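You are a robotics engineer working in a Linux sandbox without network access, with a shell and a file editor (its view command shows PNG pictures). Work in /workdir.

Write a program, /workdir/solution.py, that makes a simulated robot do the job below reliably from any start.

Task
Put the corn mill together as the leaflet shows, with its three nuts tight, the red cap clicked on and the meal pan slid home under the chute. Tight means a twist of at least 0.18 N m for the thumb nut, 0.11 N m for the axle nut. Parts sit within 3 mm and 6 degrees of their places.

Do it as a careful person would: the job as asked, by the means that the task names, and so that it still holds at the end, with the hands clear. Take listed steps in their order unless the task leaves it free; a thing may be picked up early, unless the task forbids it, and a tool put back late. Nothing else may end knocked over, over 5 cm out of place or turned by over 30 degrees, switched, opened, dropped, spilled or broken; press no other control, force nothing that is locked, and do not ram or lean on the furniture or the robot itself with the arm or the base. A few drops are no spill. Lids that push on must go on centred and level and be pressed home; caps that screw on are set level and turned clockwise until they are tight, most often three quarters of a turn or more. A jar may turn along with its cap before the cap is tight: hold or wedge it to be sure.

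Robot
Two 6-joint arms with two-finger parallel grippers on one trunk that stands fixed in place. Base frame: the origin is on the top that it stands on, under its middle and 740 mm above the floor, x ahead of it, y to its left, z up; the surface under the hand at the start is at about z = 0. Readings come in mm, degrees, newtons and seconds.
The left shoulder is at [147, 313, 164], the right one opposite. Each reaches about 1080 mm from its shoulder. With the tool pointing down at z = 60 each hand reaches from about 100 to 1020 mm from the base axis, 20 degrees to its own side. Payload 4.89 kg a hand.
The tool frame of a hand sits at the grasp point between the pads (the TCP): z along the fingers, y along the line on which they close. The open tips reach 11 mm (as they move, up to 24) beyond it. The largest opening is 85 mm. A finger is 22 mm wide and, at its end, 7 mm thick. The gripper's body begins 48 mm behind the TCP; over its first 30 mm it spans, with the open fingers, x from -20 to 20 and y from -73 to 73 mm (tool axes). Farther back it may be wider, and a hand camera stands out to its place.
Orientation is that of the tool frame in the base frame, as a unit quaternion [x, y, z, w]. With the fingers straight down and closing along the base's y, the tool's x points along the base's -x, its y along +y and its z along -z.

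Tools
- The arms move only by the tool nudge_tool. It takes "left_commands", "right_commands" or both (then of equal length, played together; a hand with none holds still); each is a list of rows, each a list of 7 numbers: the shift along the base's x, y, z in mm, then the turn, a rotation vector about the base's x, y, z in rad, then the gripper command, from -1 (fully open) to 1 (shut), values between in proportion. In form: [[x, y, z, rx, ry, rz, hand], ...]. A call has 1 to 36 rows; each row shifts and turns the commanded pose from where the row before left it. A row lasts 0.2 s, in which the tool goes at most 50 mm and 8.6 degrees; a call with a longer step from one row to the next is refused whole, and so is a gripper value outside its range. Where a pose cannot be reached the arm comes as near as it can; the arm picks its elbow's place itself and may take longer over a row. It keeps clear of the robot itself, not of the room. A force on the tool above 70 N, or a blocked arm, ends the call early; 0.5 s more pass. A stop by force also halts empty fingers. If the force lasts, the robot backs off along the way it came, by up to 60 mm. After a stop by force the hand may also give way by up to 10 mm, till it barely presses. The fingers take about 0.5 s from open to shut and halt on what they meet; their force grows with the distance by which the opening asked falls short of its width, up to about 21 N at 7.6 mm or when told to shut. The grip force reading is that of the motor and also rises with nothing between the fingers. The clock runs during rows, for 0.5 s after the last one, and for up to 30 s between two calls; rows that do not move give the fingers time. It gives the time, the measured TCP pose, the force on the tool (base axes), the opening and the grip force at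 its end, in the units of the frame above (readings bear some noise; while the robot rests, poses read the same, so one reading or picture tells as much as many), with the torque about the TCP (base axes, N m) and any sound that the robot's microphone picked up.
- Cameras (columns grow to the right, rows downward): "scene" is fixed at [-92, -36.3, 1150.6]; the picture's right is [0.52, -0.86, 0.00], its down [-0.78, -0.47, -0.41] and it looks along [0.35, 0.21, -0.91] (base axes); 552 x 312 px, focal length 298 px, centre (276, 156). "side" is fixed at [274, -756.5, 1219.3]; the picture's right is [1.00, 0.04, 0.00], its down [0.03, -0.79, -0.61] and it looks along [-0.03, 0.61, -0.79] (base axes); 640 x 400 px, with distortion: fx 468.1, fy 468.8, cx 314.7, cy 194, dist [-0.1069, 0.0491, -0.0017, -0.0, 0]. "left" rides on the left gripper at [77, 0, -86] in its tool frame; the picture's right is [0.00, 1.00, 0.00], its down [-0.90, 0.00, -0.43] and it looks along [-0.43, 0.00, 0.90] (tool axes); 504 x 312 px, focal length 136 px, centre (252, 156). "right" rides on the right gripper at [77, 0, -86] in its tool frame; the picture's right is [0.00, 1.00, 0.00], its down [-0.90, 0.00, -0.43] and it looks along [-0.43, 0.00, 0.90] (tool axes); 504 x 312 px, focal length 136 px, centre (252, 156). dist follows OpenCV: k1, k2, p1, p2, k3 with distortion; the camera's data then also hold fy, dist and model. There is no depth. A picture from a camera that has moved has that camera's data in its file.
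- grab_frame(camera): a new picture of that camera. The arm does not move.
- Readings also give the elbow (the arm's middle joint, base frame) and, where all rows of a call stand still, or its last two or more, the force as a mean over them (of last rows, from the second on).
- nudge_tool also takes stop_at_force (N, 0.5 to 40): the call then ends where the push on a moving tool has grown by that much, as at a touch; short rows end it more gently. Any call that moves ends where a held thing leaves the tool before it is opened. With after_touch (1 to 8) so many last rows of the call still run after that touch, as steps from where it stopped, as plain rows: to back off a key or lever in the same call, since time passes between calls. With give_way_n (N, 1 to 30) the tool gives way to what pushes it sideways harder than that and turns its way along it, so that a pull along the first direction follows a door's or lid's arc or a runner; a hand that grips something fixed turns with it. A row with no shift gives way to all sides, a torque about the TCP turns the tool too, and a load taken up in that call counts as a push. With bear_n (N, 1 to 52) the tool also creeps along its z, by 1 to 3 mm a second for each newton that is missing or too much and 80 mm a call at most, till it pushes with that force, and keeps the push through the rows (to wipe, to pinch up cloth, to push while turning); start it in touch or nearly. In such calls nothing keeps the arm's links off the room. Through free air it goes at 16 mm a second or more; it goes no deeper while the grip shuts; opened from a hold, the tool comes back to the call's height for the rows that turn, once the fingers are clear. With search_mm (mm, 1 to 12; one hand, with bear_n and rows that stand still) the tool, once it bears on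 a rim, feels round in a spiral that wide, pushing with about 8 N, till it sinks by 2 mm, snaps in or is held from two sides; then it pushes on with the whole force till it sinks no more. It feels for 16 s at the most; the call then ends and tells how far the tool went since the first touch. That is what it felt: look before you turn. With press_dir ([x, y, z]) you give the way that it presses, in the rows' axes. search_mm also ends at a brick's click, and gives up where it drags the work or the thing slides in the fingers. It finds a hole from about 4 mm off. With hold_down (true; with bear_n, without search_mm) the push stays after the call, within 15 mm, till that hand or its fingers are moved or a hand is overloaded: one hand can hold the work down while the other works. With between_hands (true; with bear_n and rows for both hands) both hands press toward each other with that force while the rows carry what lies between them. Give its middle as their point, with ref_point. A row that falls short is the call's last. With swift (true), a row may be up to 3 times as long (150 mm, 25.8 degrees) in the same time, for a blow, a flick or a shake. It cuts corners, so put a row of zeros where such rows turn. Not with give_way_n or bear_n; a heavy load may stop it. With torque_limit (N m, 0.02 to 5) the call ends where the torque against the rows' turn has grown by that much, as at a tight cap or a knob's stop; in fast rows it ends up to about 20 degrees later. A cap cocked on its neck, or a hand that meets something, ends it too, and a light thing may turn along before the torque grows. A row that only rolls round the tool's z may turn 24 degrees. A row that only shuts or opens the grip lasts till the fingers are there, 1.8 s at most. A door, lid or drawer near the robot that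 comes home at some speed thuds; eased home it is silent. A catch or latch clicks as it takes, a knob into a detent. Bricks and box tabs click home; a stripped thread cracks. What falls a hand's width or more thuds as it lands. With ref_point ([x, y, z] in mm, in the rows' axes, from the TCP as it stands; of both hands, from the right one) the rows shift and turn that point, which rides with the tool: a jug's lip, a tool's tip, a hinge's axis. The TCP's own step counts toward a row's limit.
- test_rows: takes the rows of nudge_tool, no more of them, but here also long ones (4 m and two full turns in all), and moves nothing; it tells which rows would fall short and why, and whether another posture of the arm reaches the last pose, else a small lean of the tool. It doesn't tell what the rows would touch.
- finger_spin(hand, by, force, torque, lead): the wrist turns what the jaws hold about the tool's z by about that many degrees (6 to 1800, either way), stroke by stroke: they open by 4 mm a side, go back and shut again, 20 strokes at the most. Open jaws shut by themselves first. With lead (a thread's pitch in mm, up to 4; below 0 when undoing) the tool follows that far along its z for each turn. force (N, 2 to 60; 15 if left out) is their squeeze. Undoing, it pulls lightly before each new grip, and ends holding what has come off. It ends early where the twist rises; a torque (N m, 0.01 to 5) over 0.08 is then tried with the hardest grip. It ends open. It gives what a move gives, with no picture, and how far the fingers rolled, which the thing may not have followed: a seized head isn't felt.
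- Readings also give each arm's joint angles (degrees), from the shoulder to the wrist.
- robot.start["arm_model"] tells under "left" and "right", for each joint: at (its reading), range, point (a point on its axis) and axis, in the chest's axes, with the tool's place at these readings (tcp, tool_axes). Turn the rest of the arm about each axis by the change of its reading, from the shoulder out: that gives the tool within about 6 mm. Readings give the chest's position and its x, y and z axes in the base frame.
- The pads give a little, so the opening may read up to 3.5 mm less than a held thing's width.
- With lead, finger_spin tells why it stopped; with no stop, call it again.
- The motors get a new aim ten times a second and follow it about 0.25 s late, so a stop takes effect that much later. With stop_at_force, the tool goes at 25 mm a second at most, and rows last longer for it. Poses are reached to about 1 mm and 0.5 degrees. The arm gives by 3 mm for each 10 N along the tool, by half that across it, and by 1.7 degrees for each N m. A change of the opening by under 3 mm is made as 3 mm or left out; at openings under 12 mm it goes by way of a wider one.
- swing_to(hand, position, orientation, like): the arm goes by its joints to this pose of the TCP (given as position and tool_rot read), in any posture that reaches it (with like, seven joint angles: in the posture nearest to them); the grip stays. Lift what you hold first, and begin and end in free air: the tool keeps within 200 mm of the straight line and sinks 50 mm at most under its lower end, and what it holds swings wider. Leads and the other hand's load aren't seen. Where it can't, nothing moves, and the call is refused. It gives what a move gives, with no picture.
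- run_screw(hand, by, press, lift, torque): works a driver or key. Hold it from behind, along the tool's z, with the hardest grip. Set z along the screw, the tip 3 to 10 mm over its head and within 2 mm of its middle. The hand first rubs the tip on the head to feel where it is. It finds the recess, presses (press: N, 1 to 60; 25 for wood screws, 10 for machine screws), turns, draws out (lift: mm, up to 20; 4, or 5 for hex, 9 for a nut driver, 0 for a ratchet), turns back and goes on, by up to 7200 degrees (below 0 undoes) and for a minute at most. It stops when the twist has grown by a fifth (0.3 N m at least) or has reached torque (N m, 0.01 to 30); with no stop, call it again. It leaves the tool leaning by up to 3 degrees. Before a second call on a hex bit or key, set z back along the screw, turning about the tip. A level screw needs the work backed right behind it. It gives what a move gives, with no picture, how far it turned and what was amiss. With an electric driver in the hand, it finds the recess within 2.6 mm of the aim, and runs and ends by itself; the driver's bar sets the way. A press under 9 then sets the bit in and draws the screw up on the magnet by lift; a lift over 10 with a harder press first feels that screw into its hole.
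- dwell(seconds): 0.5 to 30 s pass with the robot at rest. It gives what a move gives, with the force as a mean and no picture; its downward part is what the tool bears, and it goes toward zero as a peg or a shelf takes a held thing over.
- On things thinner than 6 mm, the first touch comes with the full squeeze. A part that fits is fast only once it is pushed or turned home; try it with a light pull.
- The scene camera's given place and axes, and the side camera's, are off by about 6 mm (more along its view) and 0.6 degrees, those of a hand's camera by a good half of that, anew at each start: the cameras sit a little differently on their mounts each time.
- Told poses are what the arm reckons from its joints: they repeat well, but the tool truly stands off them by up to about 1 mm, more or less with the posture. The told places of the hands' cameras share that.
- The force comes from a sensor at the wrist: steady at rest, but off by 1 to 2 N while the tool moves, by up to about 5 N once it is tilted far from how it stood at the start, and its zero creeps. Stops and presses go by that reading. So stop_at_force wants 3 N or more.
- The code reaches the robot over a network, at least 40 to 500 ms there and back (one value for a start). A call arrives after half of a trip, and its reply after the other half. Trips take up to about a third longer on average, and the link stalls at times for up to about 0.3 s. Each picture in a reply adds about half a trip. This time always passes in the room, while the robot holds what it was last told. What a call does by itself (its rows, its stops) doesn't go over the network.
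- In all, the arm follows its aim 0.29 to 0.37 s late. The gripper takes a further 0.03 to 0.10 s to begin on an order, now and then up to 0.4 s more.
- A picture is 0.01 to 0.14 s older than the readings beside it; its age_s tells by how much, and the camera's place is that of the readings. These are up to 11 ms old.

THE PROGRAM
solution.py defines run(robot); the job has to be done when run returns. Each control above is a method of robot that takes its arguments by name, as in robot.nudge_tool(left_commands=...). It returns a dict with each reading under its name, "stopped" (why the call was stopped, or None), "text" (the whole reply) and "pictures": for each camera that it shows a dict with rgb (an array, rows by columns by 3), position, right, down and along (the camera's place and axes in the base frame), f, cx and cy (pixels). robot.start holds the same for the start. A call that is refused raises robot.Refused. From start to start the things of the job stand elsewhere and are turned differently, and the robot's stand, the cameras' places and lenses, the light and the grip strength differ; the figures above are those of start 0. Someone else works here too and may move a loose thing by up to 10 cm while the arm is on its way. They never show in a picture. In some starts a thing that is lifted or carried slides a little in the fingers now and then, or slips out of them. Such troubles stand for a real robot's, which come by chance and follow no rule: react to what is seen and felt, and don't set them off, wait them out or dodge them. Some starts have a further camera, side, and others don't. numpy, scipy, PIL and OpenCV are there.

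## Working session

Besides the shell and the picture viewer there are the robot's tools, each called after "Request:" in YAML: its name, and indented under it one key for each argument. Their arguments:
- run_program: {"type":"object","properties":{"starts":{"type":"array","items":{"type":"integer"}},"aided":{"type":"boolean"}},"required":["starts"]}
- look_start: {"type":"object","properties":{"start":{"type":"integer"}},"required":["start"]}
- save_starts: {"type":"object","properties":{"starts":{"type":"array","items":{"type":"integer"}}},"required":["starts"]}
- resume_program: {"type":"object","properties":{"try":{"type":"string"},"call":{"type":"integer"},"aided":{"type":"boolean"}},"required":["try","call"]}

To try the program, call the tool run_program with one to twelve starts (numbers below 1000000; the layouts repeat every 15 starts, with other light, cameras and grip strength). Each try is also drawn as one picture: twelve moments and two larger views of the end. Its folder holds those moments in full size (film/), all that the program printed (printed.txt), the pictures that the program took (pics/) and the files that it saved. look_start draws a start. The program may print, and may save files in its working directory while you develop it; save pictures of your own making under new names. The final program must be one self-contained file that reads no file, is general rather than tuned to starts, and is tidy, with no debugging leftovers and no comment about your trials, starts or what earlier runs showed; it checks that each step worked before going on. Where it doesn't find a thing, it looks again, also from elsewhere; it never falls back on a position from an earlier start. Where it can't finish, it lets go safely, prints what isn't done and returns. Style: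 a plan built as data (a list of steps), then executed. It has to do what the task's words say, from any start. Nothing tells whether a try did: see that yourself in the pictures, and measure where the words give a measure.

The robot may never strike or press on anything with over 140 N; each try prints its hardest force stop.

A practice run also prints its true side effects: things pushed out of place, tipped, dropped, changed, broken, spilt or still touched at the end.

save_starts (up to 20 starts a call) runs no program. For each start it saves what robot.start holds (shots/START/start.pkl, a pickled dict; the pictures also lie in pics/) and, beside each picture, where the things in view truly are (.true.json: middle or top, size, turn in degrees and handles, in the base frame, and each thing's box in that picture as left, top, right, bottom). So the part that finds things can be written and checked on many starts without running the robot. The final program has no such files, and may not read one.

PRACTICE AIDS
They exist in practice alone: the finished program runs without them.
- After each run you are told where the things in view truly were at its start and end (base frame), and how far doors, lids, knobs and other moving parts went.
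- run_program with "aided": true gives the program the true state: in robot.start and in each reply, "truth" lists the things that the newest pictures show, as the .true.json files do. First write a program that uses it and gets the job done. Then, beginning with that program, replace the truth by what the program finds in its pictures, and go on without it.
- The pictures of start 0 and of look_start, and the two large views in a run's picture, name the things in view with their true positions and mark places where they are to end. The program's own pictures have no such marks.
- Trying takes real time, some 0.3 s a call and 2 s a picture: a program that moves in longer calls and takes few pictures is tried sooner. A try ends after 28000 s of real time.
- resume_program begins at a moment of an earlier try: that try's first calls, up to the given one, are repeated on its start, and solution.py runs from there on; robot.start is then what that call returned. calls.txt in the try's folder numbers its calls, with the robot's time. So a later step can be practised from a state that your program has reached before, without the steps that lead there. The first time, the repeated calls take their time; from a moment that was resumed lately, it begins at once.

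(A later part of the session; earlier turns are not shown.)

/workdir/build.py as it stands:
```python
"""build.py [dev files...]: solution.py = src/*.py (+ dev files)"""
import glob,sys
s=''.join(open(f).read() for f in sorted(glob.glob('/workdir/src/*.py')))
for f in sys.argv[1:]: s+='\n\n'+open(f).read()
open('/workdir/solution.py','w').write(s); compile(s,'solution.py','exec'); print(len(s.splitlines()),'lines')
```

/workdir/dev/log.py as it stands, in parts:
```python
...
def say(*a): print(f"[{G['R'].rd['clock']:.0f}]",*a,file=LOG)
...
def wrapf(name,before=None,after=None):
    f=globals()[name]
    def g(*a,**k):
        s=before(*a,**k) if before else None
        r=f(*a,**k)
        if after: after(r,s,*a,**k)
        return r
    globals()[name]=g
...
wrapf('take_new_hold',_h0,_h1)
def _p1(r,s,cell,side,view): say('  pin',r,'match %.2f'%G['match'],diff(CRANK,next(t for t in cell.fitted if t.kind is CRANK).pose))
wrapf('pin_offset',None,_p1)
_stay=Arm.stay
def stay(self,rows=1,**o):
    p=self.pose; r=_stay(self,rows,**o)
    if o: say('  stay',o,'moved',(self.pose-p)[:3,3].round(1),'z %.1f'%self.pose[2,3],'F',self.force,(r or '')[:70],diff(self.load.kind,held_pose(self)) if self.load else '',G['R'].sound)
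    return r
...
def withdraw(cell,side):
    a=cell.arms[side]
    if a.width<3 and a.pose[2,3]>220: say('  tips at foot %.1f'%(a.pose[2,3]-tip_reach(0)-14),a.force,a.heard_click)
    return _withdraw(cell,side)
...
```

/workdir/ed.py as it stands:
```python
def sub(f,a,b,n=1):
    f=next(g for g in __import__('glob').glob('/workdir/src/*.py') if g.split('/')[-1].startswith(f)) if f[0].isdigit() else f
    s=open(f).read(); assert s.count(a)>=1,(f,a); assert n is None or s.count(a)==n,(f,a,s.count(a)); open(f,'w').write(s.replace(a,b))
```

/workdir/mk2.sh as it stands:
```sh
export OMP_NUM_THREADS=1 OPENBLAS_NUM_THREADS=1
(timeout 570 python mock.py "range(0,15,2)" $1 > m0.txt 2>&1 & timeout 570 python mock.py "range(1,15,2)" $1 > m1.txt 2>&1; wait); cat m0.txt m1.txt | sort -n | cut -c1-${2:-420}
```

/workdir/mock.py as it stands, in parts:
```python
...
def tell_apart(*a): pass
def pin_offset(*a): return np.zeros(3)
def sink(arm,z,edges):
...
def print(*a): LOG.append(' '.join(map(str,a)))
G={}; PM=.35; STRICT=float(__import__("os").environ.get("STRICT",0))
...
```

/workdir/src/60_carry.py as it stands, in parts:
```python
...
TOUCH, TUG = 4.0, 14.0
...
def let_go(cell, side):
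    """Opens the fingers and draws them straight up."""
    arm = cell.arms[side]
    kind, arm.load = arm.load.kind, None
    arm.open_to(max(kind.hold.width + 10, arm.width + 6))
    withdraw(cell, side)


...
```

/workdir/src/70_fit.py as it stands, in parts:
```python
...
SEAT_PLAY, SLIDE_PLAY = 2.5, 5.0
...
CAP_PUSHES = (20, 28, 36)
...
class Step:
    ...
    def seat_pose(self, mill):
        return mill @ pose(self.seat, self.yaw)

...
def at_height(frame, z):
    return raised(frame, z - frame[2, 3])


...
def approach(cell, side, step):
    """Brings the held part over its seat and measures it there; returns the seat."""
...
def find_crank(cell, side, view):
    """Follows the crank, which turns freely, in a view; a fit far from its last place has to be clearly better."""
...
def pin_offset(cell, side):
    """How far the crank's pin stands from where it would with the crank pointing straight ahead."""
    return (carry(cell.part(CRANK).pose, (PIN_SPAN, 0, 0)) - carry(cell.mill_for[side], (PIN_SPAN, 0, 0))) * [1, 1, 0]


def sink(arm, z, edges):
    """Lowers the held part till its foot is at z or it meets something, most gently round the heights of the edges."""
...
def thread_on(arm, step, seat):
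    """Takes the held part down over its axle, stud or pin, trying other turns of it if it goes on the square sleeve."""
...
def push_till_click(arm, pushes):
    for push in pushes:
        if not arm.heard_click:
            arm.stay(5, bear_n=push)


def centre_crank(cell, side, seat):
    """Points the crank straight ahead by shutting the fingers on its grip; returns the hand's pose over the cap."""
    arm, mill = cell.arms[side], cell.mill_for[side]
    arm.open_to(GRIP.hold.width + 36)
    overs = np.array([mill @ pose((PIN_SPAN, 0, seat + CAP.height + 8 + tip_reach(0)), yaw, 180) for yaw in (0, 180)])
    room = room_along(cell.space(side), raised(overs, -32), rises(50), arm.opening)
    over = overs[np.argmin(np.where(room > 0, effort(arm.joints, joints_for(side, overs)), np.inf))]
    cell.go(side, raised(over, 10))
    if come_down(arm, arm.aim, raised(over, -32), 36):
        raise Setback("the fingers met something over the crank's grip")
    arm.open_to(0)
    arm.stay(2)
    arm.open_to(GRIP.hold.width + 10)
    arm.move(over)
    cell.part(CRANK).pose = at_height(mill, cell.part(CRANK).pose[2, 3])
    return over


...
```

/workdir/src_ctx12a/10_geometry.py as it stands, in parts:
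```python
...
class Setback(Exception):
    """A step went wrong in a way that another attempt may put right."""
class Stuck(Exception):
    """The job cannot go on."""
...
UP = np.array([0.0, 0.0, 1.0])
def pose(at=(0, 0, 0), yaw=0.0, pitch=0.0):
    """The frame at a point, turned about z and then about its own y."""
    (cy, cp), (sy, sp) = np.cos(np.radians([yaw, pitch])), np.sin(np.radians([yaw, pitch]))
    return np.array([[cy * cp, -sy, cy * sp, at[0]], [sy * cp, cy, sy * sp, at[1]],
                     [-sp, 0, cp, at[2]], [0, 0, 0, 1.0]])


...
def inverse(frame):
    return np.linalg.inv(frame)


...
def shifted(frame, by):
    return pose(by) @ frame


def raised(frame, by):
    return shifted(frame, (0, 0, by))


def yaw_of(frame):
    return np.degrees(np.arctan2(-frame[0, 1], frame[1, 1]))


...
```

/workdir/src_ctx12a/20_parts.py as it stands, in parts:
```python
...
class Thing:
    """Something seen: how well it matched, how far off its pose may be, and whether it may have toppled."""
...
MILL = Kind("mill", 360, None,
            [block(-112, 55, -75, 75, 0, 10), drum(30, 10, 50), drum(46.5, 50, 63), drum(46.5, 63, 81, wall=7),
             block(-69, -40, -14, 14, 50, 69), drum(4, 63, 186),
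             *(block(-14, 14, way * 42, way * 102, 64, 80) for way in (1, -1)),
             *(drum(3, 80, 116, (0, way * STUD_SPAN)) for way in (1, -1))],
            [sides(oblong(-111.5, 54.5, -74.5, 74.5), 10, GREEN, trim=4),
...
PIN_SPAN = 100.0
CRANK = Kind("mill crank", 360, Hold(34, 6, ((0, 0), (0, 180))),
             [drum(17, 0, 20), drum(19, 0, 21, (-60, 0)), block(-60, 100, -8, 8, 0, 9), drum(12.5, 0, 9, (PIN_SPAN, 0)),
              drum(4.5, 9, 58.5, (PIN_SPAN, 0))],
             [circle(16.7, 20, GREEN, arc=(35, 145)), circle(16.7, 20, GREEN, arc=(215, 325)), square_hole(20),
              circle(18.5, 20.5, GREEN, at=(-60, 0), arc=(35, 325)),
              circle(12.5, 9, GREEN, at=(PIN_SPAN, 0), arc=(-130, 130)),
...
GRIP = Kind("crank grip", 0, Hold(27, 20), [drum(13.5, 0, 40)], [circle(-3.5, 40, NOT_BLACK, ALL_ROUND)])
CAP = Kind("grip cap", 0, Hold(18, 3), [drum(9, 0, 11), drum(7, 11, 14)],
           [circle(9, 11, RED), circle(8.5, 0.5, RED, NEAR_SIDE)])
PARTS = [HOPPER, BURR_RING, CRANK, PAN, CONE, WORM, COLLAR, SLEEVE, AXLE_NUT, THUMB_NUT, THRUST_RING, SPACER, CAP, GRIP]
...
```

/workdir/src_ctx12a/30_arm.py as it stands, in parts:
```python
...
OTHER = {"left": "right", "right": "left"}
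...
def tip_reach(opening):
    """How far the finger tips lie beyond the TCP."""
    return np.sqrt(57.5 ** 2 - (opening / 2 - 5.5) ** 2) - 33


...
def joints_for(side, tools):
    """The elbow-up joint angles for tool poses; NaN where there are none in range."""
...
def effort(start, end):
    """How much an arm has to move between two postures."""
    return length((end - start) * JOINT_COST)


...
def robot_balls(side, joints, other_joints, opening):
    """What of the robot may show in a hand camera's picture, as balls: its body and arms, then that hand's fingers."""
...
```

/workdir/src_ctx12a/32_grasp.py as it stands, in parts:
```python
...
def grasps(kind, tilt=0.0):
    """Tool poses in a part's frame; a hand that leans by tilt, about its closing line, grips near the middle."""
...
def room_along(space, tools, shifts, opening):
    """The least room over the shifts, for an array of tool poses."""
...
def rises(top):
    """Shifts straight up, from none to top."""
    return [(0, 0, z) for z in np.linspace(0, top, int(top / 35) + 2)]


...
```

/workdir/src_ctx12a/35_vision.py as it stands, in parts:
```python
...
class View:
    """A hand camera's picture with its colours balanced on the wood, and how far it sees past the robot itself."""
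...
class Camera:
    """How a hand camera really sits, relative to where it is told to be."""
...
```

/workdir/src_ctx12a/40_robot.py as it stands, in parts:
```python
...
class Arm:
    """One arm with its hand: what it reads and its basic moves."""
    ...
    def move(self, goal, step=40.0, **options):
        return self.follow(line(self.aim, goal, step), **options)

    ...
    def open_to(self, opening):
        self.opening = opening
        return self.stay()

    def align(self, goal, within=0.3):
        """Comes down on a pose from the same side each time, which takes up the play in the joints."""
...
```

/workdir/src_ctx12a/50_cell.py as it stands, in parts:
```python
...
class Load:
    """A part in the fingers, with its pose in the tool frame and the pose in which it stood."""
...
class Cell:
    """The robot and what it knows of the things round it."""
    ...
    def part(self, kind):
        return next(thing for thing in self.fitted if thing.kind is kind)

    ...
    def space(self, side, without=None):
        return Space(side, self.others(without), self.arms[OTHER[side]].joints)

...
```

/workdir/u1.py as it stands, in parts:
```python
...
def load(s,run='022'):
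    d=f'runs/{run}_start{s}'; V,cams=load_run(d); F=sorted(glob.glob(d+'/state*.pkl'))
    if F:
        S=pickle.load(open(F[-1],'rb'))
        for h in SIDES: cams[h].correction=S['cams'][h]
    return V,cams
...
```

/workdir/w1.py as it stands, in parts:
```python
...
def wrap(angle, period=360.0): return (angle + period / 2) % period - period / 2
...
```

```bash
cd /workdir; cat > e13b.py <<'EOF'
from ed import sub
s=open('src/70_fit.py').read()
i=s.index('def centre_crank')
s=s[:i]+'''def straddle_grip(cell, side, overs):
    """Lowers the open fingers on both sides of the crank's grip from one of the poses; returns that pose."""
    arm, opening = cell.arms[side], GRIP.hold.width + 36
    room = room_along(cell.space(side), raised(shifted(overs, pin_offset(cell, side)), -32), rises(50), opening)
    order = np.argsort(np.where(room > 0, effort(arm.joints, joints_for(side, overs)), np.inf))
    for over in overs[np.tile(order, 2)]:
        arm.open_to(opening)
        start = shifted(over, pin_offset(cell, side) + 10 * UP)
        path = cell.path(side, start)
        if not (path is None or arm.follow([*path, start]) or come_down(arm, start, raised(start, -42), 42)):
            return over
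        withdraw(cell, side)
    raise Stuck("the fingers do not get round the crank's grip")


def centre_crank(cell, side, seat):
    """Points the crank straight ahead by shutting the fingers on its grip; returns the hand's pose over the cap."""
    arm, mill, height = cell.arms[side], cell.mill_for[side], seat + CAP.height + 8 + tip_reach(0)
    over = straddle_grip(cell, side, np.array([mill @ pose((PIN_SPAN, 0, height), yaw, 180) for yaw in (0, 180)]))
    arm.move(raised(over, -32), 4)
    arm.open_to(0)
    arm.stay(2)
    arm.open_to(GRIP.hold.width + 10)
    arm.move(over)
    for thing, x in ((cell.part(CRANK), 0), (cell.part(GRIP), PIN_SPAN)):
        thing.pose = mill @ pose((x, 0, thing.pose[2, 3] - mill[2, 3]))
    return over


def click_on(cell, side, step):
    """Sets the cap on the pin and pushes till it clicks, first with the cap in the fingers, then with their tips."""
    arm, seat = cell.arms[side], approach(cell, side, step)
    arm.heard_click = False
    thread_on(arm, step, seat)
    if not (sink(arm, step.seat[2] - SLIDE_PLAY - 2, [step.lowest, step.seat[2]]) or arm.heard_click):
        raise Setback("the cap has missed the pin")
    push_till_click(arm, CAP_PUSHES[:2])
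    let_go(cell, side)
    over = centre_crank(cell, side, step.seat[2])
    if not arm.heard_click:
        arm.open_to(0)
        arm.align(over)
        arm.move(raised(over, -16), 1.5, stop_at_force=TOUCH)
        push_till_click(arm, CAP_PUSHES)
        withdraw(cell, side)
        centre_crank(cell, side, step.seat[2])
    if not arm.heard_click:
        cell.lost.append((side, CAP, [seat]))
        raise Setback("the cap does not click on")
    return step.seat_pose(cell.mill_for[side])
'''
open('src/70_fit.py','w').write(s)
sub('mock.py','def pin_offset(*a): return np.zeros(3)','def find_crank(*a): pass')
sub('dev/log.py','''def _p1(r,s,cell,side,view): say('  pin',r,'match %.2f'%G['match'],''','''def _p1(r,s,cell,side,view): say('  pin',pin_offset(cell,side),''')
sub('dev/log.py',"wrapf('pin_offset',None,_p1)","wrapf('find_crank',None,_p1)")
s=open('dev/log.py').read()
s+='''_follow=Arm.follow
def follow(self,poses,**o):
    r=_follow(self,poses,**o)
    if r and not o: say('  STOPPED',r[:200],self.pose[:3,3],self.joints,self.force)
    return r
Arm.follow=follow
_come_down=come_down
def come_down(arm,over,goal,gently):
    r=_come_down(arm,over,goal,gently)
    if r: say('  come_down met',str(arm.readings.get('stopped'))[:200],arm.pose[:3,3],'goal',goal[:3,3],arm.force)
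    return r
'''
open('dev/log.py','w').write(s)
EOF
python e13b.py; grep -n "def shifted" -A12 src/10_geometry.py; grep -n "def line" -A12 src/10_geometry.py; python lint.py
cat > w51.py <<'EOF'
exec(open('/workdir/w1.py').read()); import time
from multiprocessing import Pool
def one(d):
    out=[]
    try: S=pickle.load(open(d+'/state14.pkl','rb'))
    except Exception: return out
    KINDS={k.name:k for k in PARTS}
    for f in sorted(glob.glob(d+'/v*.pkl'))[-16:]:
        r=pickle.load(open(f,'rb'))
        if r['tag'] not in('held crank grip','held grip cap'): continue
        h=r['side']; cam=Camera(); cam.correction=S['cams'][h]; rd=r['rd']; J=lambda h:np.array(rd[h+'_joint angles'],float)[[0,1,3,4,5,6]]
        v=View(r['picture'],cam,*robot_balls(h,J(h),J(OTHER[h]),rd[h+'_gripper_width']))
        T=[t for t in r['truth'] if t['name']=='mill crank']
        if not T: continue
        class C: pass
        c=Cell.__new__(Cell); c.mill=Thing(MILL,S['mill'],doubt=0); c.leaflet=None; c.loose=[]; c.mill_for=S['mill_for']
        c.fitted=[Thing(KINDS[n],p,doubt=0) for n,p in S['fitted']]
        if 'cap' in r['tag']: c.fitted.append(Thing(GRIP,S['mill']@pose((100,0,161))))
        a=Arm(None,h,rd); k=CAP if 'cap' in r['tag'] else GRIP
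        a.load=Load(k,inverse(grasps(k)[0]),pose()); c.arms={h:a}
        ahead=a.pose[:3,0]@S['mill'][:3,0]; res=[]
        p0=c.part(CRANK).pose.copy()
        for off in (0,13,-21,35):
            c.part(CRANK).pose=p0@pose(yaw=off); find_crank(c,h,v); res.append(wrap(yaw_of(c.part(CRANK).pose)-T[0]['yaw']))
        out.append(f"{d[-12:]} {r['tag'][5:]:10} ahead {ahead:5.2f} true {T[0]['yaw']:4} err {np.array(res).round(1)}")
    return out
if __name__=='__main__':
    D=[d for d in sorted(glob.glob('runs/0[23]*')) if glob.glob(d+'/state14.pkl')]
    t=time.time()
    with Pool(2) as p:
        for o in p.imap(one,D[-45:]):
            for l in o: print(l)
    print(time.time()-t)
EOF
OMP_NUM_THREADS=1 python w51.py
```

```text
52:def shifted(frame, by):
53-    return pose(by) @ frame
54-
55-
56-def raised(frame, by):
57-    return shifted(frame, (0, 0, by))
58-
59-
60-def yaw_of(frame):
61-    return np.degrees(np.arctan2(-frame[0, 1], frame[1, 1]))
62-
63-
64-def lean_of(frame):
87:def line(a, b, step, turn=8.0):
88-    """Evenly spaced poses after a, up to and including b."""
89-    shift, spin = b[:3, 3] - a[:3, 3], turn_between(a, b)
90-    count = int(np.ceil(max(length(shift) / step, np.degrees(length(spin)) / turn, 1)))
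91-    share = np.arange(1, count + 1)[:, None] / count
92-    frames = np.tile(np.eye(4), (count, 1, 1))
93-    frames[:, :3, :3] = Rotation.from_rotvec(share * spin).as_matrix() @ a[:3, :3]
94-    frames[:, :3, 3] = a[:3, 3] + share * shift
95-    return frames
96-
97-
98-def drum(radius, z0, z1, at=(0, 0), top=None, wall=np.inf):
99-    """An upright cylinder, cone or tube, in the form that depth_off takes."""
dups []
unused ['run']
unused methods []
unused attrs set()
undefined step top
undefined kind top
undefined y top
/022_start45 crank grip ahead -0.87 true  0.0 err [-0.4 -0.4 -0.4 -0.4]
/022_start45 grip cap   ahead  0.49 true  0.0 err [  0.  13. -21.  35.]
/022_start45 grip cap   ahead  0.87 true  0.0 err [  0.  13. -21.  35.]
/022_start45 grip cap   ahead  0.97 true  0.0 err [  0.  13. -21.  35.]
/022_start45 grip cap   ahead -0.71 true  0.0 err [0.1 0.1 0.1 0.1]
/022_start47 crank grip ahead -0.25 true  0.0 err [-0.4 -0.4 -0.4 -0.4]
/022_start47 grip cap   ahead  0.49 true  0.0 err [0.2 0.2 0.2 0.2]
/022_start48 crank grip ahead -0.70 true  0.0 err [-0.3 -0.4 -0.3 -0.3]
/022_start48 grip cap   ahead -0.96 true  0.0 err [-0.2 -0.2 -0.2 -0.2]
/022_start58 crank grip ahead  0.50 true  0.0 err [-0.4 -0.3 -0.4 -0.4]
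/022_start58 grip cap   ahead  0.51 true  0.0 err [0.8 0.8 0.9 0.9]
/027_start60 crank grip ahead  0.22 true  1.0 err [-0.3 -0.2 -0.2 -0.2]
/027_start60 grip cap   ahead  0.97 true  0.0 err [  0.1  13.1 -20.9  35.1]
/027_start61 crank grip ahead  0.50 true  0.0 err [-0.2 -0.2 -0.2 -0.2]
/027_start61 grip cap   ahead -0.26 true  0.0 err [-0.4 -0.4 -0.4 -0.4]
/027_start62 crank grip ahead  0.97 true -2.0 err [ -0.3  15.1 -18.9  37.1]
/027_start62 grip cap   ahead -0.01 true -2.0 err [-0.4 -0.3 -0.4 -0.4]
/027_start64 crank grip ahead  0.27 true  0.0 err [0.6 1.2 0.8 0.8]
/027_start64 grip cap   ahead -0.00 true  0.0 err [0.1 0.2 0.1 0.1]
/027_start66 crank grip ahead -0.26 true  0.0 err [-0.2 -0.2 -0.1 -0.1]
/027_start66 grip cap   ahead -0.25 true  0.0 err [-0.1 -0.1 -0.2 -0.2]
/027_start67 crank grip ahead -1.00 true  0.0 err [-0. -0. -0. -0.]
/027_start67 grip cap   ahead -0.26 true -1.0 err [0.5 0.5 0.5 0.5]
/027_start70 crank grip ahead  0.97 true  0.0 err [  0.1  13.1 -20.9  35.1]
/027_start70 grip cap   ahead -0.71 true  0.0 err [ 0.   0.1 -0.1 -0.1]
/027_start71 crank grip ahead  0.00 true  0.0 err [0.3 0.3 0.3 0.3]
/027_start71 grip cap   ahead -0.50 true  0.0 err [0.3 0.3 0.2 0.2]
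030_start105 crank grip ahead  0.27 true  0.0 err [0.4 0.4 0.4 0.5]
030_start105 grip cap   ahead -0.01 true  0.0 err [-0.1 -0.1 -0.1 -0.1]
030_start108 crank grip ahead -0.71 true  0.0 err [0.4 0.4 0.4 0.4]
030_start108 grip cap   ahead -0.70 true -1.0 err [0.1 0.7 0.  0.1]
030_start110 crank grip ahead  0.71 true  0.0 err [  0.  13. -21.  35.]
030_start110 grip cap   ahead  0.71 true  0.0 err [  0.  13. -21.  35.]
030_start111 crank grip ahead  0.25 true  0.0 err [-0. -0. -0. -0.]
030_start111 grip cap   ahead  0.50 true  0.0 err [0.2 0.2 0.2 0.2]
030_start113 crank grip ahead -1.00 true  0.0 err [-0. -0. -0. -0.]
030_start113 grip cap   ahead -0.87 true  1.0 err [-0.3 -0.3 -0.3 -0.3]
030_start114 crank grip ahead -0.71 true  0.0 err [0.4 0.4 0.4 0.4]
030_start114 grip cap   ahead  0.50 true  1.0 err [-0.8 -0.8 -1.  -0.8]
030_start116 crank grip ahead  0.01 true  0.0 err [-0.1 -0.1 -0.1 -0.1]
030_start116 grip cap   ahead -0.01 true  0.0 err [-0.6 -0.6 -0.6 -0.6]
030_start117 crank grip ahead -0.86 true  0.0 err [0.2 0.3 0.1 0.2]
030_start117 grip cap   ahead -0.50 true  1.0 err [-0.1 -0.1 -1.2 -0.1]
030_start118 crank grip ahead  0.48 true -1.0 err [2.4 2.7 2.7 2.7]
030_start118 crank grip ahead -0.87 true  1.0 err [-0.1 -0.1 -0.1 -0.1]
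030_start118 grip cap   ahead -0.71 true -1.0 err [-0.   0.  -0.3  0.1]
030_start119 crank grip ahead  0.00 true  0.0 err [0.3 0.3 0.3 0.3]
030_start119 grip cap   ahead -0.97 true  0.0 err [-0.3 -0.3 -0.3 -0.3]
030_start129 crank grip ahead -0.05 true  0.0 err [0.6 0.6 0.6 0.6]
030_start129 grip cap   ahead  0.50 true  1.0 err [-1.3 -1.4 -1.4 -1.4]
036_start147 crank grip ahead -0.70 true  0.0 err [0.2 0.2 0.2 0.2]
036_start147 grip cap   ahead -0.50 true  1.0 err [-0.5 -0.5 -0.5 -0.5]
40.64105033874512
```

```bash
cd /workdir; python - <<'EOF'
from ed import sub
sub('70',"@ mill[:3, 0] > 0.5)","@ mill[:3, 0] > 0.3)")
sub('70',"thing.pose = mill @ pose((x, 0, thing.pose[2, 3] - mill[2, 3]))","thing.pose = at_height(mill @ pose((x, 0, 0)), thing.pose[2, 3])")
EOF
bash mk2.sh
```

```text
0 None 15 sim 796 cpu 41 ['stage cone burr True', 'stage burr ring True', 'stage axle nut True', 'stage grip cap True']
1 None 16 sim 738 cpu 33 ['stage feed worm True', 'stage spacing collar True', 'stage axle nut True']
2 None 16 sim 742 cpu 35 ['stage square drive sleeve True', 'stage cone burr True', 'stage thumb nut True']
3 None 16 sim 680 cpu 19 ['stage meal pan True']
4 None 16 sim 708 cpu 22 ['stage burr ring True', 'stage thumb nut True']
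5 None 16 sim 644 cpu 20 []
6 None 16 sim 722 cpu 31 ['stage meal pan True', 'stage thumb nut True']
7 None 16 sim 725 cpu 33 ['stage stud spacer True', 'stage thumb nut True', 'stage grip cap True']
8 None 16 sim 663 cpu 17 []
9 None 16 sim 726 cpu 29 ['stage cone burr True', 'stage stud spacer True', 'stage grip cap True']
10 None 16 sim 672 cpu 23 ['stage stud spacer True']
11 None 16 sim 672 cpu 23 ['stage thumb nut True']
12 None 16 sim 725 cpu 34 ['stage meal pan True', 'stage crank grip True']
13 None 16 sim 662 cpu 19 []
14 None 16 sim 641 cpu 17 []
```

```bash
cd /workdir; cp -r src src_ctx13a; python build.py dev/rec.py dev/log.py; python -c "import ast;ast.parse(open('solution.py').read())"; wc -l solution.py
```

```text
2236 lines
2236 solution.py
```

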